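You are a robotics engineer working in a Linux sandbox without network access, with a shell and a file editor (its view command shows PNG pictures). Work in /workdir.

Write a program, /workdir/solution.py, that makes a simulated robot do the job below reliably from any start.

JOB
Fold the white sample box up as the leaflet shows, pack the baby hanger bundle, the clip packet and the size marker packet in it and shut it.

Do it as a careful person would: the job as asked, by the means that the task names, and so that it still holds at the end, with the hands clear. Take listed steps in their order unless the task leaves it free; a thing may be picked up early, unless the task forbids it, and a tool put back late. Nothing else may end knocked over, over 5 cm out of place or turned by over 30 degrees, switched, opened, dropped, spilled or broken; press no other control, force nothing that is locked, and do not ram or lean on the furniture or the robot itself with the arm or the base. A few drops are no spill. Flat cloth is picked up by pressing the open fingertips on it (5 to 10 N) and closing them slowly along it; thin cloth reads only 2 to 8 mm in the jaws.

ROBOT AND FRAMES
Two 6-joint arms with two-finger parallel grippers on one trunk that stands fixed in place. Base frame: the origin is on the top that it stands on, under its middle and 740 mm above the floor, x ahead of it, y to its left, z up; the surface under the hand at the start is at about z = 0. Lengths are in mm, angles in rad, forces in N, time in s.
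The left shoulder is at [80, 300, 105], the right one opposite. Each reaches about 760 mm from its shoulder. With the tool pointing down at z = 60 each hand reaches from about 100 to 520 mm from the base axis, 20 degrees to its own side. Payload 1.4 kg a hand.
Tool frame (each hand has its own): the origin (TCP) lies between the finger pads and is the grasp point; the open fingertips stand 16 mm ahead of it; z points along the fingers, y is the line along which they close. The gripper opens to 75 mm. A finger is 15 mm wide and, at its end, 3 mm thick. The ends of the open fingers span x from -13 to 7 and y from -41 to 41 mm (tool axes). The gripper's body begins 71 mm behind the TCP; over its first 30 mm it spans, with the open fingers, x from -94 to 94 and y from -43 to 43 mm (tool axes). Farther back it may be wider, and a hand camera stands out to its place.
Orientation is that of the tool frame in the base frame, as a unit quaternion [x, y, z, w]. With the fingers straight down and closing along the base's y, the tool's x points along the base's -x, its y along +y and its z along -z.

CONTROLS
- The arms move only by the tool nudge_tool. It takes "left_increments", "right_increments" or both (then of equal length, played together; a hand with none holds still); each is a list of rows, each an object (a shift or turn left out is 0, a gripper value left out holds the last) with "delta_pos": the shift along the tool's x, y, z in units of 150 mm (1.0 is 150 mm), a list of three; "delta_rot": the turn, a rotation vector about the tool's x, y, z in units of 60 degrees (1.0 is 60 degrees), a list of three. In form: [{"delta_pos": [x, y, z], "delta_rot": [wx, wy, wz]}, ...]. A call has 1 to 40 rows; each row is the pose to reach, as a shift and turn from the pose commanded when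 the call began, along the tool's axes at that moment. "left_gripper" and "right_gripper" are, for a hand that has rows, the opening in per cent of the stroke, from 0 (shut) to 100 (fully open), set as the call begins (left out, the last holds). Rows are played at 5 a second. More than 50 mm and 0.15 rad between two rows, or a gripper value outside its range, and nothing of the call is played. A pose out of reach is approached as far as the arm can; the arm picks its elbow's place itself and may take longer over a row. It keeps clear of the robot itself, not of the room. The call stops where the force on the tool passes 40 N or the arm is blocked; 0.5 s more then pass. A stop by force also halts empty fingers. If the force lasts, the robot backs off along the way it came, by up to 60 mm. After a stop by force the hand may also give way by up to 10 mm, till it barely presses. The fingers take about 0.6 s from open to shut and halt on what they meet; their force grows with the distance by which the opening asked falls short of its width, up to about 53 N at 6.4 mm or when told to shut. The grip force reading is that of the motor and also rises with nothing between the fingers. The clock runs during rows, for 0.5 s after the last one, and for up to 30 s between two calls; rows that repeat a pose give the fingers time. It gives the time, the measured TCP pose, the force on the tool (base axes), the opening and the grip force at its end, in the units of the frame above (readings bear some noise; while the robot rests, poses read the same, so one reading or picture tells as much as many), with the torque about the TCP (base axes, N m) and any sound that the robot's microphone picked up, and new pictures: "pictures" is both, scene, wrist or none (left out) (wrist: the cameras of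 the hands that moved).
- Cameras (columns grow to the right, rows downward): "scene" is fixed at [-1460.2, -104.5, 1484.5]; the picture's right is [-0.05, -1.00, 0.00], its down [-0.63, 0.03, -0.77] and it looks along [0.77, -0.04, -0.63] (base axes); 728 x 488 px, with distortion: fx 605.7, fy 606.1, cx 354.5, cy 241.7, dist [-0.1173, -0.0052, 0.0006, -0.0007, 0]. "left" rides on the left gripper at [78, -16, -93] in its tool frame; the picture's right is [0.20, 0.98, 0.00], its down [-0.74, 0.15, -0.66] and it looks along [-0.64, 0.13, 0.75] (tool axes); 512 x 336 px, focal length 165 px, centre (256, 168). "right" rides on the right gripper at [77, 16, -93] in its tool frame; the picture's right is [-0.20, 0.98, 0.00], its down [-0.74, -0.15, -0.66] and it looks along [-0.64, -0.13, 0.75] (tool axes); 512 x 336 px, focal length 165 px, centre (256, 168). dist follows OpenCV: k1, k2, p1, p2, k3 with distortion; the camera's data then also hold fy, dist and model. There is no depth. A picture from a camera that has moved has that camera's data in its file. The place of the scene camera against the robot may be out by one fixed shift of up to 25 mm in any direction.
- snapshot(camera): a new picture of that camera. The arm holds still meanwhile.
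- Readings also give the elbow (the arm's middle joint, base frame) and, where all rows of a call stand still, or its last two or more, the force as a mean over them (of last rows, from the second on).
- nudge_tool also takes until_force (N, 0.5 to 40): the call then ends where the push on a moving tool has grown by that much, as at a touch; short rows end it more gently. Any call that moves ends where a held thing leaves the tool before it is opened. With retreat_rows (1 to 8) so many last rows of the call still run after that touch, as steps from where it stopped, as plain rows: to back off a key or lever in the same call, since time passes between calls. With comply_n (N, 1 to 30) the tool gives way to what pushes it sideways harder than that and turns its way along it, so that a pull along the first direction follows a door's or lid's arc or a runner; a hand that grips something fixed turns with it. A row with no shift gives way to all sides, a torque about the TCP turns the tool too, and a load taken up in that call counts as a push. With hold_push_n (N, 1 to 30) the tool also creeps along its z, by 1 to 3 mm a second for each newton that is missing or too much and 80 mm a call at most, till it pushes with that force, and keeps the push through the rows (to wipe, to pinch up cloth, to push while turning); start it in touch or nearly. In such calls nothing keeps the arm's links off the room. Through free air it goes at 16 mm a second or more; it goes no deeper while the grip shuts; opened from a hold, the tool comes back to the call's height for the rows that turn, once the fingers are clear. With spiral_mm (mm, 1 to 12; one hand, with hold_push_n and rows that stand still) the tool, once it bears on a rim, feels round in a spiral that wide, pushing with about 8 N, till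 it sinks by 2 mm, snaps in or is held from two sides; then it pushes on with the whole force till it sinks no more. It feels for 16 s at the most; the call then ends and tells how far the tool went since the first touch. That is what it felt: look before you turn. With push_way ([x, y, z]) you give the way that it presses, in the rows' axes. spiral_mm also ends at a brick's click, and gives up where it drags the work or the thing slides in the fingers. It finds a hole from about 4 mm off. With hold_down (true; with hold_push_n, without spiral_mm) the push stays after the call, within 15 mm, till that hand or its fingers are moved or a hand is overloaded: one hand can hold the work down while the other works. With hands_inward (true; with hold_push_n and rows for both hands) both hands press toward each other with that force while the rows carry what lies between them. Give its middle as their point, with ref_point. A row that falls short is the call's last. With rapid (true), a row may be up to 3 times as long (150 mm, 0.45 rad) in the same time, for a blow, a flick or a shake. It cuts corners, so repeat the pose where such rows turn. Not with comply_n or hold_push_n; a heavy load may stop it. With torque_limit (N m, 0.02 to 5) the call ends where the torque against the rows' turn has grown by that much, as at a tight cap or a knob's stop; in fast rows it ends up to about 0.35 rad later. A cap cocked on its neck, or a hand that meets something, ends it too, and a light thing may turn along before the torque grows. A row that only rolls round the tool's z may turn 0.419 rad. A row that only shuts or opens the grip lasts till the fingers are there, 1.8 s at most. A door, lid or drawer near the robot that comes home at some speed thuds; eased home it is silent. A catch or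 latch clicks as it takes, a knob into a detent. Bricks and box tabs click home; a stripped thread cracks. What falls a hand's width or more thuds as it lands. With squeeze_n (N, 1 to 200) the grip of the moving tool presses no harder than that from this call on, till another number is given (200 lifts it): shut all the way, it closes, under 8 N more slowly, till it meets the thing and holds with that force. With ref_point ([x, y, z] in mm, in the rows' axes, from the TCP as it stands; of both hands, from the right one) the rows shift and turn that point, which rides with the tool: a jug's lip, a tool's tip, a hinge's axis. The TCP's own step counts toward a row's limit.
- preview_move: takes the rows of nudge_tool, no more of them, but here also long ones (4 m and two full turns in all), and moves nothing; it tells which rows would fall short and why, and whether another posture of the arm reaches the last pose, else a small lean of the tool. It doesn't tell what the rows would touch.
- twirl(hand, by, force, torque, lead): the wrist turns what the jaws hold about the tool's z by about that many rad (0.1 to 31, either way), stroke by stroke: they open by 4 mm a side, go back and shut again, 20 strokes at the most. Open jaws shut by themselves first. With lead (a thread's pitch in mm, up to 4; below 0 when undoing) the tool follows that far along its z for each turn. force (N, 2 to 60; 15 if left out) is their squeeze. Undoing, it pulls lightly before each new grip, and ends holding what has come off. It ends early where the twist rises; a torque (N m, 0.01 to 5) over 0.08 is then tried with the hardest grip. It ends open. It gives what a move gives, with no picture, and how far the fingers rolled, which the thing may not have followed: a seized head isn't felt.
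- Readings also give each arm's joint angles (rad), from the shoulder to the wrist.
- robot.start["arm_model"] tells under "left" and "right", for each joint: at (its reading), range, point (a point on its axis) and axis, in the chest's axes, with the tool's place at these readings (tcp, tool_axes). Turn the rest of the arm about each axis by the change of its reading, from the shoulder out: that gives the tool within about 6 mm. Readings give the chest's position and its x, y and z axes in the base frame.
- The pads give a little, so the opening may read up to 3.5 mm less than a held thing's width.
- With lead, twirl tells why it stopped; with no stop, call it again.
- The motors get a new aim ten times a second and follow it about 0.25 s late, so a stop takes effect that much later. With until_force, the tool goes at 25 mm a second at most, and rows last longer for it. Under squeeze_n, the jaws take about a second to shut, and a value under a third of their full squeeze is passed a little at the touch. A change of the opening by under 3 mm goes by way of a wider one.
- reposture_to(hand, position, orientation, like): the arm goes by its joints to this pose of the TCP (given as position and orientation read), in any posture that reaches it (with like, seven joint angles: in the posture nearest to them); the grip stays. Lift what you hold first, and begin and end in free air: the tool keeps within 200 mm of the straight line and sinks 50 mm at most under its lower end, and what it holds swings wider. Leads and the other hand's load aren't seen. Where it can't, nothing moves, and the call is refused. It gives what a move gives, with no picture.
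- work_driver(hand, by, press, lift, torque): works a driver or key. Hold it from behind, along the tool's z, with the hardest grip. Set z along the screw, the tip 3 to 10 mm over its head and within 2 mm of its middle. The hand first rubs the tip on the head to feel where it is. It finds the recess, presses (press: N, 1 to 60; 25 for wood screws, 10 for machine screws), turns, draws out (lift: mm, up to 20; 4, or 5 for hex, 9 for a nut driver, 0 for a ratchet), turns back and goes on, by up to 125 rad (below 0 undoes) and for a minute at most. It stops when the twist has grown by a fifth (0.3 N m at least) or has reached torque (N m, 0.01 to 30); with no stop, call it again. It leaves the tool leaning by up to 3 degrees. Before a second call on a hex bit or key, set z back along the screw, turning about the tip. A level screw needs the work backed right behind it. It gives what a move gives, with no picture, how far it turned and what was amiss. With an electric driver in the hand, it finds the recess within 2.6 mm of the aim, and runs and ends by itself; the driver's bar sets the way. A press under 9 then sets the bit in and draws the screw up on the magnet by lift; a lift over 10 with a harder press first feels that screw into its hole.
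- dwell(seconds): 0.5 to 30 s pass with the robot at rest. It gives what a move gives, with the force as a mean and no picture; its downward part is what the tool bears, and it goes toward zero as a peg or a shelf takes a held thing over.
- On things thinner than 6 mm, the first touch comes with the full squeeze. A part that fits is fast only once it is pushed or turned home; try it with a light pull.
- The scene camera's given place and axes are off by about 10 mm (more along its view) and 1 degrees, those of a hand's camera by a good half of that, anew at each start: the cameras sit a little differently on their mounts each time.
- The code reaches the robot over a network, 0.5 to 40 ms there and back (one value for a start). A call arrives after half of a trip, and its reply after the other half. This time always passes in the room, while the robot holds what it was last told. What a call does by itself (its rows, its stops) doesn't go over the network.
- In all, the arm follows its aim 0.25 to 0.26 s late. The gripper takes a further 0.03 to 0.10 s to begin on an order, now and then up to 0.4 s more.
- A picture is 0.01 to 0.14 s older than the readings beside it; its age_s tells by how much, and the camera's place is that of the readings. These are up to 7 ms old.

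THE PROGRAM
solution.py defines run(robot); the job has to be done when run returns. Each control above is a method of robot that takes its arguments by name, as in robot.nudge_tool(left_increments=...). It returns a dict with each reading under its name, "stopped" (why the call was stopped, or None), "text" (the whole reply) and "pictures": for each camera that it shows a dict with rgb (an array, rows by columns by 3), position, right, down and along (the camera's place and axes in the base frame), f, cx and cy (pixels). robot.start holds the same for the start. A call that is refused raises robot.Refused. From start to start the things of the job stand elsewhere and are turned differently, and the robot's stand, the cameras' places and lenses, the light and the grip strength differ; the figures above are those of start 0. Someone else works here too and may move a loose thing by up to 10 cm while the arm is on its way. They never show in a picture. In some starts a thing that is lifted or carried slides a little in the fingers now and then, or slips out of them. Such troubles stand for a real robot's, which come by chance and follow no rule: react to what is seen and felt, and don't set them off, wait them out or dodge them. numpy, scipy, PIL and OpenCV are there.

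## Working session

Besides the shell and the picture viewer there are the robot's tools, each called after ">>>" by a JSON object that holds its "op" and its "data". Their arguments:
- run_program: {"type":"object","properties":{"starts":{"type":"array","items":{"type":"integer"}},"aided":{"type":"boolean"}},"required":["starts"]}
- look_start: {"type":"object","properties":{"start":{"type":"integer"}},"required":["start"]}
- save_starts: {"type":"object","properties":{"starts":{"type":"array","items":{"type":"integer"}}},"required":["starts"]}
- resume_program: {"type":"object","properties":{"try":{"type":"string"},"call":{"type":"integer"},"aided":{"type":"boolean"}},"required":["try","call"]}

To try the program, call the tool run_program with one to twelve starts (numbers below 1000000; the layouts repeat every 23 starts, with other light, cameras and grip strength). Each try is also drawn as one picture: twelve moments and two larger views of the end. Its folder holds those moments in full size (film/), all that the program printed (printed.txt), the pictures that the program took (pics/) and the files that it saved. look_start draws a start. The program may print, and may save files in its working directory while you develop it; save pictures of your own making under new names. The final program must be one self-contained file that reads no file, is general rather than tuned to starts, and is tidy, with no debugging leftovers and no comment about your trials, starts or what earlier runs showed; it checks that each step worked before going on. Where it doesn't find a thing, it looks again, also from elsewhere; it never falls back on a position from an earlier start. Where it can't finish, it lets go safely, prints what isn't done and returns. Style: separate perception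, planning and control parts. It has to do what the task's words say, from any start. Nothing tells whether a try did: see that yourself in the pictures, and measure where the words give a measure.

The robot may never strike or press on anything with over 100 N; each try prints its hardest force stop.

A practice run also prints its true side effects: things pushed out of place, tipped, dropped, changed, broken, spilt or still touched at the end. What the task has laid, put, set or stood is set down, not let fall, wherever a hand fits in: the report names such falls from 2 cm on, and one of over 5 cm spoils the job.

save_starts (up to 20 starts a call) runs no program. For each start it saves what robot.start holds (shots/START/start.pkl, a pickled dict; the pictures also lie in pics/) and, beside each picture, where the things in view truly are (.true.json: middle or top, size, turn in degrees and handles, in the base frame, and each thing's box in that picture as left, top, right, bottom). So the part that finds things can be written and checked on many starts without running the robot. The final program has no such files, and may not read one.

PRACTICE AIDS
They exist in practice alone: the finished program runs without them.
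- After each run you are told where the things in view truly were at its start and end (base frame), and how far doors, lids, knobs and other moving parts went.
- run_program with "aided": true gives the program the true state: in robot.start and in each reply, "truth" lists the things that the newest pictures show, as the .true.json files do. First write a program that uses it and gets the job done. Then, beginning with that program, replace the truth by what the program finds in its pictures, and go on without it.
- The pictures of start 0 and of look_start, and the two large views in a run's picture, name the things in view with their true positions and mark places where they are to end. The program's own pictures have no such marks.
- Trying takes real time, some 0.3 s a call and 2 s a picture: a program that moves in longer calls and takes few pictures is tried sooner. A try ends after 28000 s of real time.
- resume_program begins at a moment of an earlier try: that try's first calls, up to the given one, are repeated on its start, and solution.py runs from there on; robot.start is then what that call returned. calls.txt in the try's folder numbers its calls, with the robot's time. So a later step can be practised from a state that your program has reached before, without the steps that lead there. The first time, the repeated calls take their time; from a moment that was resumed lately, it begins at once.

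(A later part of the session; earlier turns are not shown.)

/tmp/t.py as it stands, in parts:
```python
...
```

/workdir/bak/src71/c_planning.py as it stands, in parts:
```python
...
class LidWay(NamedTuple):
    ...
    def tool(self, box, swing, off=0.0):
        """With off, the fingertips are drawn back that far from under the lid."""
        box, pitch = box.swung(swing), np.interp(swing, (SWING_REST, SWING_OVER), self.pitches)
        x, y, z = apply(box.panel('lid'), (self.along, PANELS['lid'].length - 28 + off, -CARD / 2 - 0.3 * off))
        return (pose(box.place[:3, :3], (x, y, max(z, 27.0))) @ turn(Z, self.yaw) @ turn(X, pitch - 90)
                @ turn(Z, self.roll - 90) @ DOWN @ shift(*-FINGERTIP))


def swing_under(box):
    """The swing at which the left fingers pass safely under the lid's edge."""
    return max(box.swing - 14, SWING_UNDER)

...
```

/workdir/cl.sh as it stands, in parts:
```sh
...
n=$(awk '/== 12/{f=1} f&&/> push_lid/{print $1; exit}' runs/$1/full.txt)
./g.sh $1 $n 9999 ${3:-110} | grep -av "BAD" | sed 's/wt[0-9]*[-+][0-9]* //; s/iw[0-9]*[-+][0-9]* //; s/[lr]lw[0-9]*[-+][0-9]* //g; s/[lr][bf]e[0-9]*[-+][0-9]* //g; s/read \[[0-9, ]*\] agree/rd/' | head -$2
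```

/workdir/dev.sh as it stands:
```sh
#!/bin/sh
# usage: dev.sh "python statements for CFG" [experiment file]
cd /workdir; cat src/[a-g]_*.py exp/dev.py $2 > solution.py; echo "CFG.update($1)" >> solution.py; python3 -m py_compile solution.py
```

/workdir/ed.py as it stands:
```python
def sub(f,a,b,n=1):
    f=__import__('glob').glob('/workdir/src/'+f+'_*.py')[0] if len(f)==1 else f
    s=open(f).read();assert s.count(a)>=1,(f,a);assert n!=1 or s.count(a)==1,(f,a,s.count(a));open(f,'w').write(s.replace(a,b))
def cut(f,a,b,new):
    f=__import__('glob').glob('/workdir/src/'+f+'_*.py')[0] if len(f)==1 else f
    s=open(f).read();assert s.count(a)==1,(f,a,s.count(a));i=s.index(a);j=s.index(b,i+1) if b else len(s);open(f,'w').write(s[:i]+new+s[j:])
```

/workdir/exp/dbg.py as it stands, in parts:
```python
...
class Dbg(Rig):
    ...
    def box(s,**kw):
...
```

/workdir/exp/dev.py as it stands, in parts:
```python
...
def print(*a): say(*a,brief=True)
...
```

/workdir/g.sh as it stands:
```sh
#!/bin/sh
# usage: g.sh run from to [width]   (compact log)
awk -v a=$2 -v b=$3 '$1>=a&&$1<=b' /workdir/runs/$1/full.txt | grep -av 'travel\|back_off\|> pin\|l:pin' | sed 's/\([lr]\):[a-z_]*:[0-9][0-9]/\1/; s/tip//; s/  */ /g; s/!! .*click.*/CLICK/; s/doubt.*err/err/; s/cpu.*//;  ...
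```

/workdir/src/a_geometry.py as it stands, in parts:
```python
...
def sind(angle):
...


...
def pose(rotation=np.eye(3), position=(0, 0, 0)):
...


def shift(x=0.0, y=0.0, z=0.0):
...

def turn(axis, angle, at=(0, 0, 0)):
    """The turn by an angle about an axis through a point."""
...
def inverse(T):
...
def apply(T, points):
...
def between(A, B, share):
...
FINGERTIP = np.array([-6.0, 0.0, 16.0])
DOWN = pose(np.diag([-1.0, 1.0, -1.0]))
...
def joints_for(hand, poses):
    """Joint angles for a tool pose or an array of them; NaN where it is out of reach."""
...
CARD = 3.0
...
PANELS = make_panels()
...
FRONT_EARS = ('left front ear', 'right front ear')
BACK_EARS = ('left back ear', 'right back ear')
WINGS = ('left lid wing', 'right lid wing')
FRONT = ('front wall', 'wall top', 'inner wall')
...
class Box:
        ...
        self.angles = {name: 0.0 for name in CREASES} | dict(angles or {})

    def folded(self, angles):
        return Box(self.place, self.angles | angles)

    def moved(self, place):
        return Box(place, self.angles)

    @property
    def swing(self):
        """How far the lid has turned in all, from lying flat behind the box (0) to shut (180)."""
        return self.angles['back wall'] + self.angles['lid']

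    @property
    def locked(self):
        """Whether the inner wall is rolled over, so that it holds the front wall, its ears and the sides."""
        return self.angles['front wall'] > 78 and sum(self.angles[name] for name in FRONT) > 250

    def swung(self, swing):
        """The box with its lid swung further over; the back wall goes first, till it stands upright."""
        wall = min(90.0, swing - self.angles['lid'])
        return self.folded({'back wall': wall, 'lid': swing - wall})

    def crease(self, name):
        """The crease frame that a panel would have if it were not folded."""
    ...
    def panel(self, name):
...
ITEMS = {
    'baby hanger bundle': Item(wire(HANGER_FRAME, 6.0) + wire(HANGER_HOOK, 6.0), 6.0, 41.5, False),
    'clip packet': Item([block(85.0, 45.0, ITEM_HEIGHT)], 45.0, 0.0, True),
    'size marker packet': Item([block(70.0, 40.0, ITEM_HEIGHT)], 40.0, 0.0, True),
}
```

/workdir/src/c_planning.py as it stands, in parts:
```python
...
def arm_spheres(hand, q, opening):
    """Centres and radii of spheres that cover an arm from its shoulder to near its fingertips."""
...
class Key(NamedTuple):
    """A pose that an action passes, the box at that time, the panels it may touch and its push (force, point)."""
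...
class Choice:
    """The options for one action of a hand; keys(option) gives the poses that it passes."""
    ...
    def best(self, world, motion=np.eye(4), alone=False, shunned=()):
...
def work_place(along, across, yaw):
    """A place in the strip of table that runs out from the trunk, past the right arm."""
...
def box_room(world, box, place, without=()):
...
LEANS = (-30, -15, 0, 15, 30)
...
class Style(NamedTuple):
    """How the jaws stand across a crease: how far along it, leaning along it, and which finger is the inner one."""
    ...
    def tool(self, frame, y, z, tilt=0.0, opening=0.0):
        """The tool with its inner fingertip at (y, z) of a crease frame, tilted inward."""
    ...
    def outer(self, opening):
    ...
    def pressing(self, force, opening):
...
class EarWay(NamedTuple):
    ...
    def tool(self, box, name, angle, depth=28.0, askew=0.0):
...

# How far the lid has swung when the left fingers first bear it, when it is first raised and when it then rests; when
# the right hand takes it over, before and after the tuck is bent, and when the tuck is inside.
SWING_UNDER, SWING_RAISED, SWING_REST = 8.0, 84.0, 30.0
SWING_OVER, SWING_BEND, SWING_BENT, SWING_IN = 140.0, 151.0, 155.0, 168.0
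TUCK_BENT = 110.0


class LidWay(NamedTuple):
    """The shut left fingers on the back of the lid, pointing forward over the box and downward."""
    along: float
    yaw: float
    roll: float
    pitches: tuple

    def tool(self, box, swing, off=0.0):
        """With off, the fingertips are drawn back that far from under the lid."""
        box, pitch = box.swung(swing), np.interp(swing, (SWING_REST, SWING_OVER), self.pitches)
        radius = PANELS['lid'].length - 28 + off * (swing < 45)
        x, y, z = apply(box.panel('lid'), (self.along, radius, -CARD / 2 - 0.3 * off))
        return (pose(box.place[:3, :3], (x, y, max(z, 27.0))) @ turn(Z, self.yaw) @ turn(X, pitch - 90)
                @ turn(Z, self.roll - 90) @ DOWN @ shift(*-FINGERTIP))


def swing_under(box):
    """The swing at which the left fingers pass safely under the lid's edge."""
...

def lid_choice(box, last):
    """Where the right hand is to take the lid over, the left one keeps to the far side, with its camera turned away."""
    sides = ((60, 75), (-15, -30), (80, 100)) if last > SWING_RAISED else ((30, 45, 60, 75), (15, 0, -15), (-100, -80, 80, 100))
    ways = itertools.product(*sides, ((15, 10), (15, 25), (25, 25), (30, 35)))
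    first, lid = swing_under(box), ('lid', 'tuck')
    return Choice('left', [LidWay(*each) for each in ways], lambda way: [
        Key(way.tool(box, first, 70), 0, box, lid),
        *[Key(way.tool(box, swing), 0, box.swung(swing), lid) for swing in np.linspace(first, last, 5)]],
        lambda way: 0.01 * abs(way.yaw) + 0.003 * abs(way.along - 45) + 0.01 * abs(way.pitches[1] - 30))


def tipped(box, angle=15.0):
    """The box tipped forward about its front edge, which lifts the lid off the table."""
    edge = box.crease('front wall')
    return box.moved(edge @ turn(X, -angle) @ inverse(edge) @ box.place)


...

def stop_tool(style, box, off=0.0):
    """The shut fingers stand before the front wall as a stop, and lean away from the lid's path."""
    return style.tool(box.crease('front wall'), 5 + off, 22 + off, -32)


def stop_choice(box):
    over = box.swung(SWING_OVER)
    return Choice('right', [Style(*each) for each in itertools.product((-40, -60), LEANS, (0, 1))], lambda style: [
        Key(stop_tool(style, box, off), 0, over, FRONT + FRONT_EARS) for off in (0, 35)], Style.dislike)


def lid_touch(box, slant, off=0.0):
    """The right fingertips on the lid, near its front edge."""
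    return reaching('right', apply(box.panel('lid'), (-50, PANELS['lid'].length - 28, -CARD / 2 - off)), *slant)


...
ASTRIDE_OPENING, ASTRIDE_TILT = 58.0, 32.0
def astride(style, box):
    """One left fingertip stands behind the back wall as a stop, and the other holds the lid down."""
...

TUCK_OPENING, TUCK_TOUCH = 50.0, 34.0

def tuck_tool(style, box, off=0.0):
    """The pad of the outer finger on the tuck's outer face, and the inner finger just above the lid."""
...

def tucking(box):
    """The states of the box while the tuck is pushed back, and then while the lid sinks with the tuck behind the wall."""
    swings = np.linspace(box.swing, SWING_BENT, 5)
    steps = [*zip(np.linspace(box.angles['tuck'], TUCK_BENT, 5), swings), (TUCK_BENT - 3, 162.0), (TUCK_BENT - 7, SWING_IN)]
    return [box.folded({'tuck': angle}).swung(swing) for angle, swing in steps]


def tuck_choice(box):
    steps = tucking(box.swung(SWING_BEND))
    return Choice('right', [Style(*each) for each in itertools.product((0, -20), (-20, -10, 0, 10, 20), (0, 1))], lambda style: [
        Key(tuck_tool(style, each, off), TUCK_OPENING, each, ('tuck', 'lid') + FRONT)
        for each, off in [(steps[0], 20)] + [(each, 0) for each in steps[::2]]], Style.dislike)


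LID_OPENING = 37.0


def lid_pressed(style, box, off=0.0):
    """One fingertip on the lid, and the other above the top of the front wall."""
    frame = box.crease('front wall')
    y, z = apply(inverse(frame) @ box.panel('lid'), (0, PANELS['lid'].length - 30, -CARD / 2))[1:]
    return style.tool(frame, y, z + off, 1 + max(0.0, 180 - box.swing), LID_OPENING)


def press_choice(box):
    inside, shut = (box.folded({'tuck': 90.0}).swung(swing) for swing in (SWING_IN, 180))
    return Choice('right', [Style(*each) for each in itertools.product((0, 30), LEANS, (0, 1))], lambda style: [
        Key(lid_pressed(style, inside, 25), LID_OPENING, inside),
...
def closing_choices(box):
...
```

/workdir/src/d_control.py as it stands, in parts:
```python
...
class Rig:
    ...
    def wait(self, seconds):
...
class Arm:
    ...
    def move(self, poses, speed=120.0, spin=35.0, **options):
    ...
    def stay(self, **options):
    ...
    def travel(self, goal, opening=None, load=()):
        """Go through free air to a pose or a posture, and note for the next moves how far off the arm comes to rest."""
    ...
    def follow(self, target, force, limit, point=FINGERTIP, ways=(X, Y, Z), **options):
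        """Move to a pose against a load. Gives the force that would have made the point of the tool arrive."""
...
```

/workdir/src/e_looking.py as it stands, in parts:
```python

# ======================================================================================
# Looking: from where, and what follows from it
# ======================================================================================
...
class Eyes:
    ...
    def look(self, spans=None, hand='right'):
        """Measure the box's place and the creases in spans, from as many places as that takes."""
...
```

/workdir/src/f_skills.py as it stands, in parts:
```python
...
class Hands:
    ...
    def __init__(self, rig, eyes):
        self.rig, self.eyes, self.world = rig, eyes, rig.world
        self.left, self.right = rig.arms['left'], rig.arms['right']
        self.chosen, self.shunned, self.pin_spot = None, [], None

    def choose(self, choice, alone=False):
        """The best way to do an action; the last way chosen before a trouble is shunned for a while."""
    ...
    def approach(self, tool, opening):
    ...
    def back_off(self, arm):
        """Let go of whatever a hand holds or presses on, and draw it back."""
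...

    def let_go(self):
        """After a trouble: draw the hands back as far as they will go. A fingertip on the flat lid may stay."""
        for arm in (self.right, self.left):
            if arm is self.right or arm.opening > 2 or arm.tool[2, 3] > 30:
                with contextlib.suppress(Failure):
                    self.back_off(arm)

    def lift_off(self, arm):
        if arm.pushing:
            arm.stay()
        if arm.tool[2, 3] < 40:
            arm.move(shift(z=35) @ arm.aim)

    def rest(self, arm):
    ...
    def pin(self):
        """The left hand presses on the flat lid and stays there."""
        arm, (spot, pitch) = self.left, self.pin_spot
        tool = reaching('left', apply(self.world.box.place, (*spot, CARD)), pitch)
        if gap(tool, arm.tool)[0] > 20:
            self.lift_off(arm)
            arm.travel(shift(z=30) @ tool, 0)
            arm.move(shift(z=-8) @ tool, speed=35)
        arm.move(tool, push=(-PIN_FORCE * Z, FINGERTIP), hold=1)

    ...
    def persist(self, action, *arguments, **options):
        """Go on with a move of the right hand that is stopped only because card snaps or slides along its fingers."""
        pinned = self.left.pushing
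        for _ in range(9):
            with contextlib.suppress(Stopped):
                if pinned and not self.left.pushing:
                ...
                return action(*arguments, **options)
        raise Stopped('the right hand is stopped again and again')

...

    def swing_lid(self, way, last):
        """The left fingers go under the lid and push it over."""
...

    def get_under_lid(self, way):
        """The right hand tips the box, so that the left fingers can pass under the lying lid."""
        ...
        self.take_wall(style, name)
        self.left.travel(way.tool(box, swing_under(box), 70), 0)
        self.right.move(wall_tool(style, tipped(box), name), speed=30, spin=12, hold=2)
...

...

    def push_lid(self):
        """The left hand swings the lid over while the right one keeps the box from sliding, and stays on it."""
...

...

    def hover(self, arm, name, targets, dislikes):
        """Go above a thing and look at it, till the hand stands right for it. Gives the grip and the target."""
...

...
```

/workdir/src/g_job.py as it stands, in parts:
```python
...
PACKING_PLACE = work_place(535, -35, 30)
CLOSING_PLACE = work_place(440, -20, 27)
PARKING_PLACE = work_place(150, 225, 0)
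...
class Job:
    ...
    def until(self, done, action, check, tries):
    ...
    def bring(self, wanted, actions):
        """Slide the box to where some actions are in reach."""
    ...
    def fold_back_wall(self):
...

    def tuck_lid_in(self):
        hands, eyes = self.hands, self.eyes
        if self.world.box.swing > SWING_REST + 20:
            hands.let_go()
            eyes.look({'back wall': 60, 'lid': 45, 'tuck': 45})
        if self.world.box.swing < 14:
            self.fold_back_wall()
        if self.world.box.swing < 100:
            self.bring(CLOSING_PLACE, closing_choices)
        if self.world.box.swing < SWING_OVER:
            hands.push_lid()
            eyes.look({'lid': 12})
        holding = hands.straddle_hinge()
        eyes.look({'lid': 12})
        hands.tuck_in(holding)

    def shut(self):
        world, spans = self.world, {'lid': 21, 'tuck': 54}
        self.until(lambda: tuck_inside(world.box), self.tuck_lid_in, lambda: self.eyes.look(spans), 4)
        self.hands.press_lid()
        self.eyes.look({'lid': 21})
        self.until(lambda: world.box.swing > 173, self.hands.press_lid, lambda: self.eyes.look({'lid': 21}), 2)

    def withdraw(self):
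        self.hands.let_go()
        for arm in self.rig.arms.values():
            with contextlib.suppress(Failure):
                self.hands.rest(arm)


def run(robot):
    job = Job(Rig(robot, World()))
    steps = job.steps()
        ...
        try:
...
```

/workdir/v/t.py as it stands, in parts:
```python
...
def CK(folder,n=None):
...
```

```bash
cd /workdir && python3 - <<'E'
from ed import *
cut('c','def lid_choice(box, last):','def tipped(','''def lid_choice(box, last):
    """Where the right hand is to take the lid over, the left one keeps to the far side of it."""
    sides = (((60, -15), (75, -15), (75, 0), (85, 0), (85, 10)) if last > SWING_RAISED
             else itertools.product((30, 45, 60, 75), (15, 0, -15)))
    ways = itertools.product(sides, (-100, -80, 80, 100), ((15, 10), (15, 25), (25, 25), (30, 35)))
    first, lid = swing_under(box), ('lid', 'tuck') + WINGS
    return Choice('left', [LidWay(*side, *rest) for side, *rest in ways], lambda way: [
        Key(way.ready(box), 0, box, lid),
        *[Key(way.tool(box, swing), 0, box.swung(swing), lid) for swing in np.linspace(first, last, 5)]],
        lambda way: 0.01 * abs(way.yaw) + 0.003 * abs(way.along - 45) + 0.01 * abs(way.pitches[1] - 30))


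''')
sub('c','''        radius = PANELS['lid'].length - 28 + off * (swing < 45)
        x, y, z = apply(box.panel('lid'), (self.along, radius, -CARD / 2 - 0.3 * off))
        return (pose(box.place[:3, :3], (x, y, max(z, 27.0))) @ turn(Z, self.yaw) @ turn(X, pitch - 90)
                @ turn(Z, self.roll - 90) @ DOWN @ shift(*-FINGERTIP))
''','''        x, y, z = apply(box.panel('lid'), (self.along, PANELS['lid'].length - 28 + off, -CARD / 2 - 0.3 * off))
        return (pose(box.place[:3, :3], (x, y, max(z, 27.0))) @ turn(Z, self.yaw) @ turn(X, pitch - 90)
                @ turn(Z, self.roll - 90) @ DOWN @ shift(*-FINGERTIP))

    def ready(self, box):
        """Where the fingers wait: beyond the edge of a lying lid, or behind a raised one."""
        return self.tool(box, swing_under(box), np.interp(box.swing, (14, 26), (70, 0)))
''')
sub('c',"(-50, PANELS['lid'].length - 28, -CARD / 2 - off)","(-65, PANELS['lid'].length - 28, -CARD / 2 - off)")
sub('c',"itertools.product((-40, -60), LEANS, (0, 1))","itertools.product((-65,), LEANS, (0, 1))")
E
sed -i 's/self.left.travel(way.tool(box, swing_under(box), 70), 0)/self.left.travel(way.ready(box), 0)/' src/f_skills.py
./dev.sh "last=12"; cat v/h.py - > v/t.py <<'E'
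def pair(tl,ol,tr,orr):
    c,r=arm_spheres('left',joints_for('left',tl),ol);c2,r2=arm_spheres('right',joints_for('right',tr),orr)
    d=np.linalg.norm(c[:,None]-c2[None],axis=-1)-r[:,None]-r2[None]
    return int(np.nan_to_num(d.min(),nan=-99))
ws=[CK(f'071_start{s}',n)[0] for s,n in ((40,912),(30,860),(23,880),(32,894))]
for yaw in (20,27,34):
  for u in (400,430,460):
    for v in (-60,-35):
        out=[]
        for w in ws:
            b=w.box.moved(work_place(u,v,yaw));cs=[c.best(w,alone=True) for c in closing_choices(b)];way=cs[1][1]
            over,bend=b.swung(134),b.swung(151);a=astride(Style(10,0,0),bend)
            out.append('%4.1f %4.1f r%d p%d'%(cs[1][0],sum(c[0] for c in cs)-cs[1][0],box_room(w,b,b.place,ITEMS),pair(way.tool(b,134),0,lid_touch(over,(30,20),30),0)))
        print(u,v,yaw,' | '.join(out),[min(pair(a,58,lid_touch(bend,sl,o),0) for o in (0,40)) for sl in ((30,0),(30,20))])
E
OPENBLAS_NUM_THREADS=1 python3 v/t.py
```

```text
400 -60 20  0.9  1.6 r20 p36 | 33.4  1.3 r13 p15 |  0.5  4.5 r20 p58 |  0.4  1.6 r20 p24 [33, 56]
400 -35 20  6.5  1.0 r15 p37 | 50.4  0.8 r-9 p21 |  0.4  2.7 r34 p59 |  2.0  1.0 r42 p52 [52, 60]
430 -60 20  6.7  0.9 r29 p38 | 53.7  0.8 r10 p25 |  0.3  2.6 r34 p75 |  1.1  0.9 r36 p14 [27, 55]
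430 -35 20  9.3  0.8 r7 p17 | 82.3  0.8 r-12 p5 |  0.3  1.6 r29 p76 |  2.1  0.8 r56 p18 [44, 58]
460 -60 20 19.9 1002.0 r23 p31 | 72.3  2.1 r7 p31 |  0.2  3.2 r45 p55 | 11.6  1.1 r48 p21 [23, 53]
460 -35 20 23.6  0.9 r0 p26 | 107.9  0.9 r-15 p30 |  0.2  2.0 r23 p57 | 13.7  0.9 r70 p26 [37, 56]
400 -60 27  1.5  1.4 r10 p56 |  1.5  1.1 r10 p10 | 12.8  4.7 r10 p56 | 10.6  1.5 r10 p56 [16, 43]
400 -35 27  1.7  0.9 r32 p58 | 21.3  0.8 r9 p12 | 12.5  2.7 r32 p12 | 10.5  0.9 r32 p58 [34, 56]
430 -60 27  0.9  1.4 r20 p64 | 14.7  1.0 r20 p30 |  1.2  4.1 r20 p56 |  1.4  1.4 r20 p12 [10, 40]
430 -35 27  1.8  1.0 r32 p34 | 39.9  0.8 r6 p11 |  1.3  2.6 r42 p57 |  1.2  1.0 r43 p25 [26, 54]
460 -60 27  0.6  3.3 r32 p31 | 31.6  2.2 r26 p31 |  0.6  4.5 r32 p71 |  0.4  2.4 r32 p41 [6, 36]
460 -35 27  2.1  1.5 r29 p30 | 61.6  1.1 r3 p20 |  0.7  4.1 r39 p74 |  1.1  1.5 r54 p26 [20, 50]
400 -60 34 12.5  1.9 r-3 p25 | 11.6  1.4 r-3 p25 | 16.7  9.4 r-3 p54 | 14.3  1.9 r-3 p34 [0, 29]
400 -35 34 11.8  1.1 r21 p21 |  8.5  0.9 r17 p21 | 16.1  3.6 r21 p35 | 13.1  1.3 r21 p30 [16, 46]
430 -60 34  1.3  2.1 r4 p23 |  1.1  1.9 r6 p20 |  2.0  9.2 r5 p20 |  1.8  2.1 r5 p23 [-5, 24]
430 -35 34  1.0  1.7 r27 p21 | 11.0  1.2 r14 p30 | 11.7  4.3 r28 p27 |  1.8  1.7 r28 p21 [9, 39]
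460 -60 34  0.8  2.7 r14 p57 | 10.5  2.1 r14 p30 |  0.5 18.5 r12 p19 |  1.0  2.7 r11 p39 [-8, 20]
460 -35 34  0.7  2.3 r38 p32 | 14.9  2.4 r11 p30 |  1.1  5.0 r36 p25 |  0.9  2.5 r36 p36 [4, 34]
```

```bash
cd /workdir && python3 - <<'E'
from ed import *
cut('c','# How far the lid has swung when','class LidWay','''# How far the lid has swung when the left fingers first bear it, when it is first raised and when it then rests; when
# they slide down to its hinge, before and after the tuck is bent, and when the tuck is inside.
SWING_UNDER, SWING_RAISED, SWING_REST = 8.0, 84.0, 30.0
SWING_OVER, SWING_BEND, SWING_BENT, SWING_IN = 138.0, 149.0, 155.0, 168.0
TUCK_BENT = 110.0


''')
sub('c','''np.interp(box.swing, (14, 26), (70, 0)))
''','''np.interp(box.swing, (14, 26), (70, 0)))

    @property
    def style(self):
        """How the hand stands once it has slid down to the hinge."""
        return Style(self.along - 15, 0, int(self.roll < 0))
''')
cut('c','def lid_choice(box, last):','def tipped(','''ASTRIDE_OPENING, HINGE_FORCE = 58.0, 8.0


def astride(style, box, tilt=0.0, opening=ASTRIDE_OPENING):
    """The left fingertips on the back of the lid, the outer one by its hinge. A tilt lifts one of them."""
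    height = CARD / 2 + ASTRIDE_OPENING * sind(max(0.0, -tilt))
    return style.tool(box.panel('lid') @ turn(X, 180), -ASTRIDE_OPENING - 9, height, tilt, opening)


def hinge_push(style, box):
    return HINGE_FORCE * (-Z - 0.33 * box.place[:3, 1]), style.outer(ASTRIDE_OPENING)


def astride_keys(style, box):
    bend = box.swung(SWING_BEND)
    return [Key(astride(style, bend), ASTRIDE_OPENING, bend, ('lid', 'back wall') + BACK_EARS, hinge_push(style, box))]


def lid_choice(box, last):
    ways = itertools.product((30, 45, 60, 75), (15, 0, -15), (-100, -80, 80, 100), ((15, 10), (15, 25), (25, 25), (30, 35)))
    first, lid = swing_under(box), ('lid', 'tuck') + WINGS
    return Choice('left', [LidWay(*each) for each in ways], lambda way: [
        Key(way.ready(box), 0, box, lid),
        *[Key(way.tool(box, swing), 0, box.swung(swing), lid) for swing in np.linspace(first, last, 5)],
        *astride_keys(way.style, box) * (last >= SWING_OVER)],
        lambda way: 0.01 * abs(way.yaw) + 0.003 * abs(way.along - 45) + 0.01 * abs(way.pitches[1] - 30))


def hinge_swings(box):
    """The states of a box whose lid is bent already, while its back wall is pushed upright."""
    return [box.folded({'back wall': angle}) for angle in np.linspace(max(box.angles['back wall'] - 25, 20), 90, 6)]


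def hinge_choice(box):
    return Choice('left', [Style(*each) for each in itertools.product((15, 45), LEANS, (0, 1))], lambda style: [
        *[Key(astride(style, each, -6), ASTRIDE_OPENING, each, ('lid', 'back wall')) for each in hinge_swings(box)],
        *astride_keys(style, box)], Style.dislike)


''')
cut('c','def stop_tool(','TUCK_OPENING, TUCK_TOUCH','''def stop_tool(style, box, off=0.0):
    """The shut fingers stand before the front wall as a stop, and lean away from the lid's path."""
    return style.tool(box.crease('front wall'), 4 + off, 18 + off / 2, -38)


def stop_choice(box):
    return Choice('right', [Style(*each) for each in itertools.product((-40, -60), LEANS, (0, 1))], lambda style: [
        Key(stop_tool(style, box, off), 0, box.swung(SWING_OVER), FRONT + FRONT_EARS) for off in (0, 40)], Style.dislike)


''')
cut('c','def tucking(box):','# ======================================================================================\n# Planning: the things','''def tucking(box):
    """The states of the box while the tuck is pushed back, and then while the lid sinks with the tuck behind the wall."""
    swings = np.linspace(box.swing, SWING_BENT, 5)
    steps = [*zip(np.linspace(box.angles['tuck'], TUCK_BENT, 5), swings), (TUCK_BENT - 3, 162.0), (TUCK_BENT - 7, SWING_IN)]
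    return [box.folded({'tuck': angle}).swung(max(swing, box.swing)) for angle, swing in steps]


def lid_pressed(style, box, swing):
    """The inner fingertip on the lid, and the outer one above the top of the front wall."""
    frame = box.crease('front wall')
    y, z = apply(inverse(frame) @ box.swung(swing).panel('lid'), (0, PANELS['lid'].length - 43, -CARD / 2))[1:]
    return style.tool(frame, y, z, 1 - 2 * (180 - swing), TUCK_OPENING)


def tuck_choice(box):
    steps, shut = tucking(box.swung(SWING_BEND)), box.folded({'tuck': 90.0}).swung(180)
    return Choice('right', [Style(*each) for each in itertools.product((0, -20), (-20, -10, 0, 10, 20), (0, 1))], lambda style: [
        *[Key(tuck_tool(style, each, off), TUCK_OPENING, each, ('tuck', 'lid') + FRONT)
          for each, off in [(steps[0], 20)] + [(each, 0) for each in steps[::2]]],
        Key(lid_pressed(style, box, 180), TUCK_OPENING, shut, (), (-14 * Z, FINGERTIP))], Style.dislike)


def closing_choices(box):
    return [stop_choice(box), hinge_choice(box) if box.lid_bent else lid_choice(box, SWING_OVER), tuck_choice(box)]


''')
sub('a','''    def swung(self, swing):''','''    @property
    def lid_bent(self):
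        return self.angles['lid'] > 30

    def swung(self, swing):''')
sub('f','''        self.chosen, self.shunned, self.pin_spot = None, [], None
''','''        self.chosen, self.shunned, self.pin_spot, self.hinge_hold = None, [], None, None
''')
cut('f','    def let_go(self):','    def lift_off','''    def let_go(self):
        """After a trouble: draw the hands back as far as they will go. The left one stays if it pins the box."""
        pinning = self.hinge_hold or self.left.opening < 2 and self.left.tool[2, 3] < 30
        for arm in (self.right,) if pinning else (self.right, self.left):
            with contextlib.suppress(Failure):
                self.back_off(arm)

''')
sub('f','''        """The left hand presses on the flat lid and stays there."""
''','''        """The left hand presses on the flat lid, or on the hinge that it stands on, and stays there."""
        if self.hinge_hold:
            return self.left.stay(push=self.hinge_hold, hold=1)
''')
cut('f','    def swing_lid(self','    def get_under_lid','''    def bear_lid(self, tool, box, force, **options):
        """The left hand goes to a pose against the spring of the lid. Gives the force that this takes."""
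        normal = box.panel('lid')[:3, 2]
        return self.left.follow(tool, normal * force, 6, ways=(normal,), **{'speed': 90, 'hold': 1} | options) @ normal

    def swing_lid(self, way, last):
        """The left fingers go under the lid and push it over."""
        box, force = self.world.box, 0.0
        first = swing_under(box)
        for swing in [*np.linspace(first, last, int((last - first) / 12) + 2), last]:
            self.world.box = box.swung(max(swing, box.swing))
            force = self.bear_lid(way.tool(box, swing), self.world.box, force)
        return force

''')
cut('f','    def push_lid(self):','    def hover(self','''    def swing_flat_lid(self):
        """The left fingers swing the lid over by its far end, slide down to its hinge and open there."""
        way = self.choose(lid_choice(self.world.box, SWING_OVER))
        self.left.travel(way.ready(self.world.box), 0)
        force = self.swing_lid(way, SWING_OVER)
        box, start, tilt = self.world.box, self.left.aim, SWING_BEND - SWING_OVER
        for share in (0.3, 0.6, 0.85, 1):
            force = self.bear_lid(between(start, astride(way.style, box, tilt, 0), share), box, force, speed=50)
        self.bear_lid(astride(way.style, box, tilt), box, force, speed=50, opening=ASTRIDE_OPENING, hold=2)
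        return way.style

    def swing_bent_lid(self):
        """A lid that has been bent before is pushed by its hinge, or its wings would land on the back ears."""
        style, steps, force = self.choose(hinge_choice(self.world.box)), hinge_swings(self.world.box), 0.0
        self.left.travel(astride(style, steps[0], -6), ASTRIDE_OPENING)
        for step in steps[1:] + steps[-1:]:
            force = self.bear_lid(astride(style, step, -6), step, force, speed=40, point=style.outer(ASTRIDE_OPENING))
        return style

    def push_lid(self):
        """The left hand swings the lid over while the right one keeps the box from sliding. It then stays there:
        one fingertip pins the box by the hinge, and the other keeps the lid from rising."""
        box = self.world.box
        stop = self.choose(stop_choice(box))
        self.approach(stop_tool(stop, box, 40), 0)
        self.right.move(stop_tool(stop, box), speed=50)
        style = self.swing_bent_lid() if box.lid_bent else self.swing_flat_lid()
        self.world.box = box = box.folded({'back wall': 90.0, 'lid': SWING_BEND - 90})
        self.left.move(astride(style, box), speed=25, push=hinge_push(style, box), hold=1)
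        self.hinge_hold = hinge_push(style, box)
        self.persist(self.right.move, stop_tool(stop, box, 40), speed=50)

    def tuck_in(self):
        """The right hand pushes the tuck back till it hangs inside the front wall, and lowers the lid. It presses the
        lid home for a while, so that its crease sets."""
        arm, box, backward = self.right, self.world.box, self.world.box.place[:3, 1]
        style, force = self.choose(tuck_choice(box)), np.zeros(3)
        self.pin()
        self.persist(arm.travel, tuck_tool(style, box, 20), TUCK_OPENING)
        for step in tucking(box):
            for _ in range(2):
                force = self.persist(arm.follow, tuck_tool(style, step), force, 10, style.outer(TUCK_OPENING), (backward, Z),
                                     speed=40, hold=1)
        self.world.box = box.folded({'tuck': 90.0}).swung(180)
        for swing, press in ((SWING_IN + 2, 2), (175, 4), (180, 6)):
            self.persist(arm.move, lid_pressed(style, box, swing), speed=25, push=style.pressing(press, TUCK_OPENING), hold=1)
        self.persist(arm.stay, push=(-14 * Z, FINGERTIP), hold=1)
        self.rig.wait(10)
        self.persist(arm.stay)
        self.persist(arm.move, shift(*55 * Z - 20 * backward) @ lid_pressed(style, box, 180), speed=40)

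    def leave_hinge(self):
        if self.hinge_hold:
            self.hinge_hold = None
            self.left.stay()
            self.left.move(shift(*25 * self.world.box.place[:3, 1] + 50 * Z) @ self.left.aim, speed=50)

''')
cut('g','    def tuck_lid_in(self):','def run(robot)','''    def tuck_lid_in(self):
        """Shut the lid. The left hand stays on its hinge till it is seen to stay shut."""
        world, hands = self.world, self.hands
        if not hands.hinge_hold:
            if world.box.swing < 14:
                self.fold_back_wall()
            hands.rest(hands.left)
            if not world.box.lid_bent:
                self.bring(CLOSING_PLACE, closing_choices)
            hands.push_lid()
            self.eyes.look({'lid': 15})
        hands.tuck_in()

    def check_lid(self):
        if self.hands.hinge_hold:
            self.eyes.look({'lid': 39, 'tuck': 54})
            if self.world.box.swing > SWING_SHUT:
                self.hands.leave_hinge()
        if not self.hands.hinge_hold:
            self.eyes.look({'back wall': 45, 'lid': 45, 'tuck': 30})

    def shut(self):
        self.until(lambda: self.world.box.swing > SWING_SHUT, self.tuck_lid_in, self.check_lid, 5)

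    def withdraw(self):
        for action in (self.hands.leave_hinge, self.hands.let_go,
                       *(functools.partial(self.hands.rest, arm) for arm in self.rig.arms.values())):
            with contextlib.suppress(Failure):
                action()


''')
sub('c','''SWING_OVER, SWING_BEND, SWING_BENT, SWING_IN = 138.0, 149.0, 155.0, 168.0''','''SWING_OVER, SWING_BEND, SWING_BENT, SWING_IN, SWING_SHUT = 138.0, 149.0, 155.0, 168.0, 173.0''')
sub('c',"before and after the tuck is bent, and when the tuck is inside.","before and after the tuck is bent, when the tuck is inside, and when it counts as shut.")
sub('g',"CLOSING_PLACE = work_place(440, -20, 27)","CLOSING_PLACE = work_place(435, -35, 27)")
E
cat src/e_looking.py; cat dev.sh; grep -n "swing_lid\|straddle\|press_lid\|tuck_in" dev_*.py src/z* 2>/dev/null | cut -c1-250
```

```text
# ======================================================================================
# Looking: from where, and what follows from it
# ======================================================================================

PAN_BEARINGS = {'right': (-75, -35, 5, 45), 'left': (-70, -30, 10)}
PAN_RANGE = {'right': (-100, 70), 'left': (-70, 100)}
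CALIBRATION_VIEWS = {'right': (10, (130, 330)), 'left': (6, (200, 520))}


class Eyes:
    """Takes pictures from chosen places and keeps the world up to date."""

    def __init__(self, rig):
        self.rig, self.world, self.arms = rig, rig.world, rig.arms
        self.surveyed = []

    def pan(self, hand, spread=0):
        """Views all round from near the arm's base, starting with the nearest."""
        arm, views = self.arms[hand], []
        bearings = np.clip(np.array(PAN_BEARINGS[hand]) + spread, *PAN_RANGE[hand])
        for bearing in bearings[::1 if np.degrees(arm.joints[0]) < bearings.mean() else -1]:
            arm.travel(pan_posture(hand, bearing), STROKE)
            views.append(self.rig.view(hand))
        return views

    def survey(self):
        """Find the blank and the leaflet, and learn from the blank's outline how far each arm's readings are off."""
        world, views = self.world, []
        for spread in (0, -18, 12):
            views += self.pan('right', spread)
            fit = find_blank(views, world.errors, work_place(480, -80, 0))
            if fit.agreement() > (0.75 if len(views) < 12 else 0.5):
                break
        else:
            raise Failure('the flat box is not to be seen')
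        world.box, world.errors = fit.box, fit.errors
        self.surveyed = views + self.pan('left') + [self.rig.view('scene')]
        world.leaflet = find_leaflet(self.surveyed, world.errors, world.box, work_place(470, 285, -43), 140)
        for hand in ('right', 'left'):
            self.calibrate(hand)
            self.arms[hand].travel(rest_posture(hand))
        world.leaflet = find_leaflet(self.surveyed, world.errors, world.box, world.leaflet, 0)

    def calibrate(self, hand):
        """Look at the flat box from the postures that tell most about a hand's errors; the right hand places the box."""
        world, arm, (count, distances) = self.world, self.arms[hand], CALIBRATION_VIEWS[hand]
        views = [view for view in self.surveyed if view.hand == hand]

        def unknowns():
            return Unknowns(world.box, world.errors, (), 30.0 if hand == 'right' else 0.3, views)

        def fitted(reaches):
            fit = Fit(unknowns(), views, world.leaflet, reaches)
            world.box, world.errors = fit.box, fit.errors
            return fit

        postures = view_postures(world, views[0], apply(world.box.place, (0, 60, 0)), arm.joints, distances, 90)
        gains = view_gains(world, views[0], unknowns(), postures)
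        measures, taken = tip_measures(views[0], postures, world.box), []
        for _ in range(2):
            information, chosen = fitted((18, 10, 4)).information, []
            for _ in range(count // 2):
                chosen.append(best_view(information, gains, measures, view_costs(postures, arm.joints, taken, 0.03)))
                information = information + gains[chosen[-1]]
                taken.append(postures[chosen[-1]])
            while chosen:
                arm.travel(postures[chosen.pop(travel_cost(postures[chosen], arm.joints).argmin())], STROKE)
                views.append(self.rig.view(hand))
                self.surveyed.append(views[-1])
        if fitted((12, 6, 3, 2, 2)).agreement() < 0.5:
            raise Failure(f'the pictures of the {hand} hand do not agree on where the box is')

    def read(self, views, spans):
        """Fit the box to some views; where they do not show it as expected, search round that place."""
        world = self.world
        sights = [card_sight(view, world.errors, placed_shape(world.leaflet, LEAFLET)) for view in views]
        fit = read_box(sights, world.errors, world.box, world.leaflet, spans)
        for box in (world.box, world.box.folded(dict.fromkeys(spans, 0.0)))[:1 + bool(spans)]:
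            if fit.agreement() < 0.62:
                place = search_place(sights, box.shape(), box.place, *((130, 35, 14) if len(views) < 4 else (240, 60, 18)), 3)[0]
                fit = max(fit, read_box(sights, world.errors, world.box.moved(place), world.leaflet, spans), key=Fit.agreement)
        return fit

    def camera(self, hand):
        """A view of a hand's camera with the jaws open, from which others can be imagined."""
        return next(view for view in self.surveyed if view.hand == hand)

    def look(self, spans=None, hand='right'):
        """Measure the box's place and the creases in spans, from as many places as that takes."""
        world, arm, camera, spans = self.world, self.arms[hand], self.camera(hand), spans or {}
        wanted = {'x': 1.0, 'y': 1.0, 'yaw': 0.4} | dict.fromkeys(spans, 2.5)
        views, taken, earlier = [self.rig.view(hand)], [arm.joints], []
        for more in range(3, -1, -1):
            refits = [Fit(Unknowns(each.box, world.errors, each.creases), views, world.leaflet, (6, 4, 2)) for each in earlier]
            fit = max([self.read(views, spans)] + refits, key=lambda each: each.agreement() - 0.02 * (each in refits))
            earlier = [fit]
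            sure = all(fit.doubt[name] < most for name, most in wanted.items())
            agreed = fit.agreement() > 0.6 and all(fit.agreement(name) > 0.42 for name in spans)
            surprise = max([abs(fit.box.angles[name] - world.box.angles[name]) for name in spans], default=-1)
            if not more or (sure and agreed and len(views) > (surprise >= 0) + (surprise > 20)):
                break
            box = fit.box if fit.agreement() > 0.4 else world.box
            unknowns = Unknowns(box, world.errors, fit.creases)
            focus = np.mean([box.crease(name)[:3, 3] for name in spans] + [box.place[:3, 3]], 0)
            postures = view_postures(world, camera, focus, arm.joints, (140, 300), 24 + more)
            measures = np.diag([1 / wanted.get(name, 1e3) for name in unknowns.names])
            information = fit.information if agreed else unknowns.prior
            taken.append(postures[best_view(information, view_gains(world, camera, unknowns, postures), measures,
                                            view_costs(postures, arm.joints, taken, 0.5))])
            with contextlib.suppress(Failure):
                arm.travel(taken[-1], STROKE)
            views.append(self.rig.view(hand))
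            spans = {name: min(110, span * (1.5 if fit.agreement(name) < 0.42 else 1)) for name, span in spans.items()}
        if fit.agreement() < 0.4:
            raise Failure('the box is not to be seen')
        world.box = fit.box

    def glance(self, hand):
        """Make sure, just before touching the box, that it still lies where it was seen."""
        world = self.world
        fit = Fit(Unknowns(world.box, world.errors, loose_creases(world.box), 6.0), [self.rig.view(hand)], world.leaflet, (14, 8, 4, 2))
        distance, angle = gap(fit.box.place, world.box.place)
        if fit.weights.sum() > 40 and (fit.agreement() < 0.35 or distance > 7 or angle > 3):
            raise Failure('the box is not where it was')

    def spot(self, name, views, hidden_by=()):
        """Note where some views show a thing. Tells whether any does."""
        sights = [item_sight(view, self.world.errors, name, hidden_by) for view in views]
        spots = [(size * (1 if sight.view.hand else 0.3), index, place)
                 for index, sight in enumerate(sights) for size, place in item_spots(sight, name)]
        for _, index, guess in sorted(spots, key=lambda spot: -spot[0])[:4]:
            place = find_item(sights[index], name, guess, 30)
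            if place is not None:
                self.world.items[name] = place
                return True
        return False

    def search(self, name):
        """Look all round for a thing."""
        self.world.items.pop(name, None)
        for spread in (0, 20, -20):
            for hand in HANDS:
                if self.spot(name, self.pan(hand, spread)):
                    return
            if self.spot(name, [self.rig.view('scene')]):
                return
        raise Failure(f'the {name} is not to be seen')

    def check(self, hand, name):
        """Measure a thing's place from just above where it was seen."""
        world, view = self.world, self.rig.view(hand)
        sight = item_sight(view, world.errors, name, placed_shape(world.box.place, world.box.shape()[1:]))
        place = find_item(sight, name, world.items[name], 25)
        if place is not None:
            world.items[name] = place
        elif not self.spot(name, [view]):
            self.search(name)

    def inspect(self, hand, name):
        """Measure a thing's place from as near and as steep as a hand's camera gets."""
        arm = self.arms[hand]
        arm.travel(steep_view(self.world, self.camera(hand), self.world.items[name][:3, 3], arm.joints), STROKE)
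        self.check(hand, name)
#!/bin/sh
# usage: dev.sh "python statements for CFG" [experiment file]
cd /workdir; cat src/[a-g]_*.py exp/dev.py $2 > solution.py; echo "CFG.update($1)" >> solution.py; python3 -m py_compile solution.py
```

```bash
cd /workdir && python3 - <<'E'
from ed import *
sub('f','''        """Go on with a move of the right hand that is stopped only because card snaps or slides along its fingers."""
        pinned = self.left.pushing
''','''        """Go on with a move of a hand that is stopped only because card snaps or slides along its fingers."""
        pinned = self.left.pushing and action.__self__ is self.right
''')
sub('f',"'the right hand is stopped again and again'","'a hand is stopped again and again'")
sub('f',"""        return self.left.follow(tool, normal * force, 6, ways=(normal,), **{'speed': 90, 'hold': 1} | options) @ normal""","""        return self.persist(self.left.follow, tool, normal * force, 6, ways=(normal,), hold=1, **options) @ normal""")
sub('f',"self.bear_lid(way.tool(box, swing), self.world.box, force)","self.bear_lid(way.tool(box, swing), self.world.box, force, speed=90)")
sub('f',"speed=50, opening=ASTRIDE_OPENING, hold=2)","speed=45, opening=ASTRIDE_OPENING)")
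sub('f',"self.left.move(astride(style, box), speed=25,","self.persist(self.left.move, astride(style, box), speed=25,")
sub('f','''            self.left.stay()
            self.left.move(shift(*25''','''            self.persist(self.left.stay)
            self.persist(self.left.move, shift(*25''')
E
grep -n "CFG\|straddle\|swing_lid" exp/dev.py | cut -c1-260; cat all.sh; ls runs/071_start30/ck | tail -30 | tr '\n' ' '
```

```text
6:CFG=dict(first=0,last=99,resume=None)
117:    if CFG['resume'] and resumed:
118:        rs=CFG['resume'] if isinstance(CFG['resume'],list) else [CFG['resume']];cks=[pickle.load(open('/workdir/runs/%s/ck/%04d.pkl'%r[:2],'rb')) for r in rs]
120:        if len(rs[i])>2: CFG['rlast']=rs[i][2]
131:            for D.step,(what,step) in list(enumerate(job.steps()))[max(D.step,CFG['first']):(CFG.get('rlast',99) if resumed else CFG['last'])+1]:
#!/bin/sh
export OPENBLAS_NUM_THREADS=1
echo $* | tr ' ' '\n' | xargs -P2 -I{} sh -c 'python3 exp/fake.py {} blind > v/o{}.txt 2>&1'
for k in $*; do echo "$k: $(grep -v '^[0-9]* END' v/o$k.txt | cut -c1-110 | tail -4 | tr '\n' '|') high: $(grep -a -B3 'choice \([4-9]\|[0-9][0-9][0-9]*\)\.' v/fake$k/full.txt | grep -a '>\|choice' | grep -av '> pin\|> rest' | awk '/>/{a=$3" "$4" "$5} /choice/{if ($3>=4) printf "%s:%s; ",a,$3}')"; done
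```

```bash
cd /workdir; ./dev.sh "last=12"; ./g.sh 071_start44 894 955 150 | grep -av "^[0-9]* [lr][0-9]" | sed 's/wt[0-9]*[-+][0-9]* //; s/iw[0-9]*[-+][0-9]* //' | head -40
```

```text
895 read [895] agree 0.86/159 err(1.4 -0.9 0.4) t69+3 rbe84+3 
898 read [895, 898] agree 0.86/318 err(1.1 -1.2 0.3) t69+4 
898 == 11 pack the things t1479
898 > rest right
899 > transfer left baby hanger bundle 
899 choice 13.6 (S(0, 12, 0), 22)
902 check baby hanger bundle (-36 180 39) err(-1.8 1.6 0.5)
903 !! left hand out of reach, approached as far as the arm can: row 2 (row 2: the arm would meet the robot's body; short by 6.0 mm and 0.0 rad)
904 trying again, as a move fell short
906 > rest right
906 > transfer left baby hanger bundle 
906 choice 14.7 (S(0, 0, 1), 7)
909 check baby hanger bundle (-34 180 39) err(-1.4 -0.4 0.5)
910 !! left hand out of reach, approached as far as the arm can: row 2 (row 2: the arm would meet the robot's body; short by 6.0 mm and 0.0 rad)
911 trying again, as a move fell short
913 > rest right
913 > transfer left baby hanger bundle 
913 choice 14.5 (S(0, 0, 1), 9)
916 check baby hanger bundle (-34 180 39) err(-1.4 -0.4 0.5)
917 !! left hand out of reach, approached as far as the arm can: row 3 (row 3: the arm would meet the robot's body; short by 16.0 mm and 0.017 rad)
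918 trying again, as a move fell short
920 > rest right
920 > transfer left baby hanger bundle 
920 choice 14.7 (S(0, -12, 1), 13)
923 check baby hanger bundle (-35 180 39) err(-1.7 0.8 0.5)
924 !! left hand out of reach, approached as far as the arm can: row 2 (row 2: the arm would meet the robot's body; short by 6.0 mm and 0.0 rad)
925 trying again, as a move fell short
927 > rest right
927 > transfer left baby hanger bundle 
927 choice 15.1 (S(0, 0, 1), 13)
930 check baby hanger bundle (-34 180 39) err(-0.9 0.1 0.5)
931 !! left hand out of reach, approached as far as the arm can: row 2 (row 2: the arm would meet the robot's body; short by 5.0 mm and 0.0 rad)
932 trying again, as a move fell short
934 > rest right
934 > transfer left baby hanger bundle 
934 choice 15.7 (S(0, 12, 1), 7)
937 check baby hanger bundle (-34 182 39) err(0.7 0.3 0.5)
938 !! left hand out of reach, approached as far as the arm can: row 2 (row 2: the arm would meet the robot's body; short by 6.0 mm and 0.0 rad)
939 trying again, as a move fell short
941 > rest right
```

```bash
cd /workdir && ./g.sh 071_start33 885 1061 130 | grep -av "^[0-9]* [lr][0-9]\|> rest\|> hover" | cut -c1-110 | head -64
```

```text
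885 read [882, 885] agree 0.85/279 err(-0.3 -0.2 0.1) wt83+6 iw96-6 
885 == 11 pack the things t1515
886 > transfer left baby hanger bundle 
886 choice 1.2 (S(0, 25, 1), 5)
889 spot baby hanger bundle False err(-78.2 -48.4 3.4)
898 spot baby hanger bundle True (34 204 172) err(-2.6 -2.0 -1.8)
898 check baby hanger bundle (34 204 172) err(-2.6 -2.0 -1.8)
898 choice 1.2 (S(0, 25, 1), 5)
901 check baby hanger bundle (34 202 173) err(-2.3 -0.3 -0.9)
911 check baby hanger bundle (119 82 59) err(5.6 -0.6 -0.8)
912 > transfer right baby hanger bundle 
912 choice 1.0 (S(0, 0, 0), 0)
915 check baby hanger bundle (120 77 59) err(0.3 -0.4 -0.8)
925 check baby hanger bundle (532 -51 36) err(2.2 -0.1 0.8)
926 > drag left clip packet
929 check clip packet (415 410 97) err(2.7 4.2 -2.0)
929 choice 5.0 ((array([583.1, 17.5, 17. ]), array([-101.4, 136.4, 0. ])), 44, 0)
932 trying again, as a move was stopped in row 6 (left hand): the force on the tool passed its limit at 40 N (
932 > drag left clip packet
935 check clip packet (427 417 98) err(-0.6 3.7 0.4)
935 choice 4.7 ((array([597.1, 13.6, 17. ]), array([-102.1, 135.9, 0. ])), 44, 0)
942 spot clip packet False err(-159.1 -99.1 1.4)
951 spot clip packet True (436 423 96) err(-8.8 -3.7 -1.2)
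951 check clip packet (436 423 96) err(-8.8 -3.7 -1.2)
951 > drag left clip packet
954 spot clip packet False err(-8.8 -3.7 -1.2)
963 spot clip packet True (437 422 100) err(-8.3 -4.0 3.0)
963 check clip packet (437 422 100) err(-8.3 -4.0 3.0)
963 choice 1.0 ((array([607.5, 11.2, 17. ]), array([-102.8, 135.4, 0. ])), 44, 0)
970 spot clip packet False err(-165.9 -103.5 3.0)
979 spot clip packet True (454 429 -80) err(-9.7 -1.8 3.2)
979 check clip packet (454 429 -80) err(-9.7 -1.8 3.2)
979 > drag left clip packet
982 spot clip packet False err(-9.7 -1.8 3.2)
991 spot clip packet True (454 428 100) err(-9.2 -2.3 3.0)
991 check clip packet (454 428 100) err(-9.2 -2.3 3.0)
991 choice 1.8 ((array([624.1, 3.2, 17. ]), array([-102.9, 135.3, 0. ])), 44, 0)
994 trying again, as a move was stopped in row 3 (left hand): the force on the tool passed its limit at 40 N (
994 > drag left clip packet
997 check clip packet (486 440 92) err(-2.9 6.5 0.6)
997 choice 7.8 ((array([689.4, -8.8, 8. ]), array([-50.4, 21.9, 0. ])), 52, 95)
1004 check clip packet (426 415 93) err(-2.7 6.0 1.0)
1004 > drag left clip packet
1007 check clip packet (425 411 92) err(-0.0 3.1 -0.4)
1007 choice 5.1 ((array([591.5, 10.6, 17. ]), array([-101. , 136.8, 0. ])), 44, 0)
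1014 spot clip packet False err(-148.6 -109.0 -0.4)
1023 spot clip packet True (432 417 94) err(-8.0 -4.1 2.4)
1023 check clip packet (432 417 94) err(-8.0 -4.1 2.4)
1023 > drag left clip packet
1026 check clip packet (443 420 92) err(-2.3 5.5 -0.3)
1026 choice 1.2 ((array([609.9, 4.9, 17. ]), array([-101.8, 136.2, 0. ])), 44, 0)
1033 spot clip packet False err(-150.4 -108.4 -0.3)
1042 spot clip packet True (449 424 89) err(-9.5 -3.7 -3.2)
1042 check clip packet (449 424 89) err(-9.5 -3.7 -3.2)
1042 > drag left clip packet
1045 check clip packet (461 418 94) err(3.0 1.2 2.6)
1045 choice 3.1 ((array([622.7, -8.6, 17. ]), array([-100.5, 137.1, 0. ])), 44, 0)
1052 spot clip packet False err(-141.9 -110.1 3.6)
1061 spot clip packet True (461 427 90) err(-9.2 -5.8 -0.8)
1061 check clip packet (461 427 90) err(-9.2 -5.8 -0.8)
1061 FAIL step 11 Failure('8 tries did not do it')
1061 == 12 shut the lid t1936
1061 > slide (463 -29 27)
```

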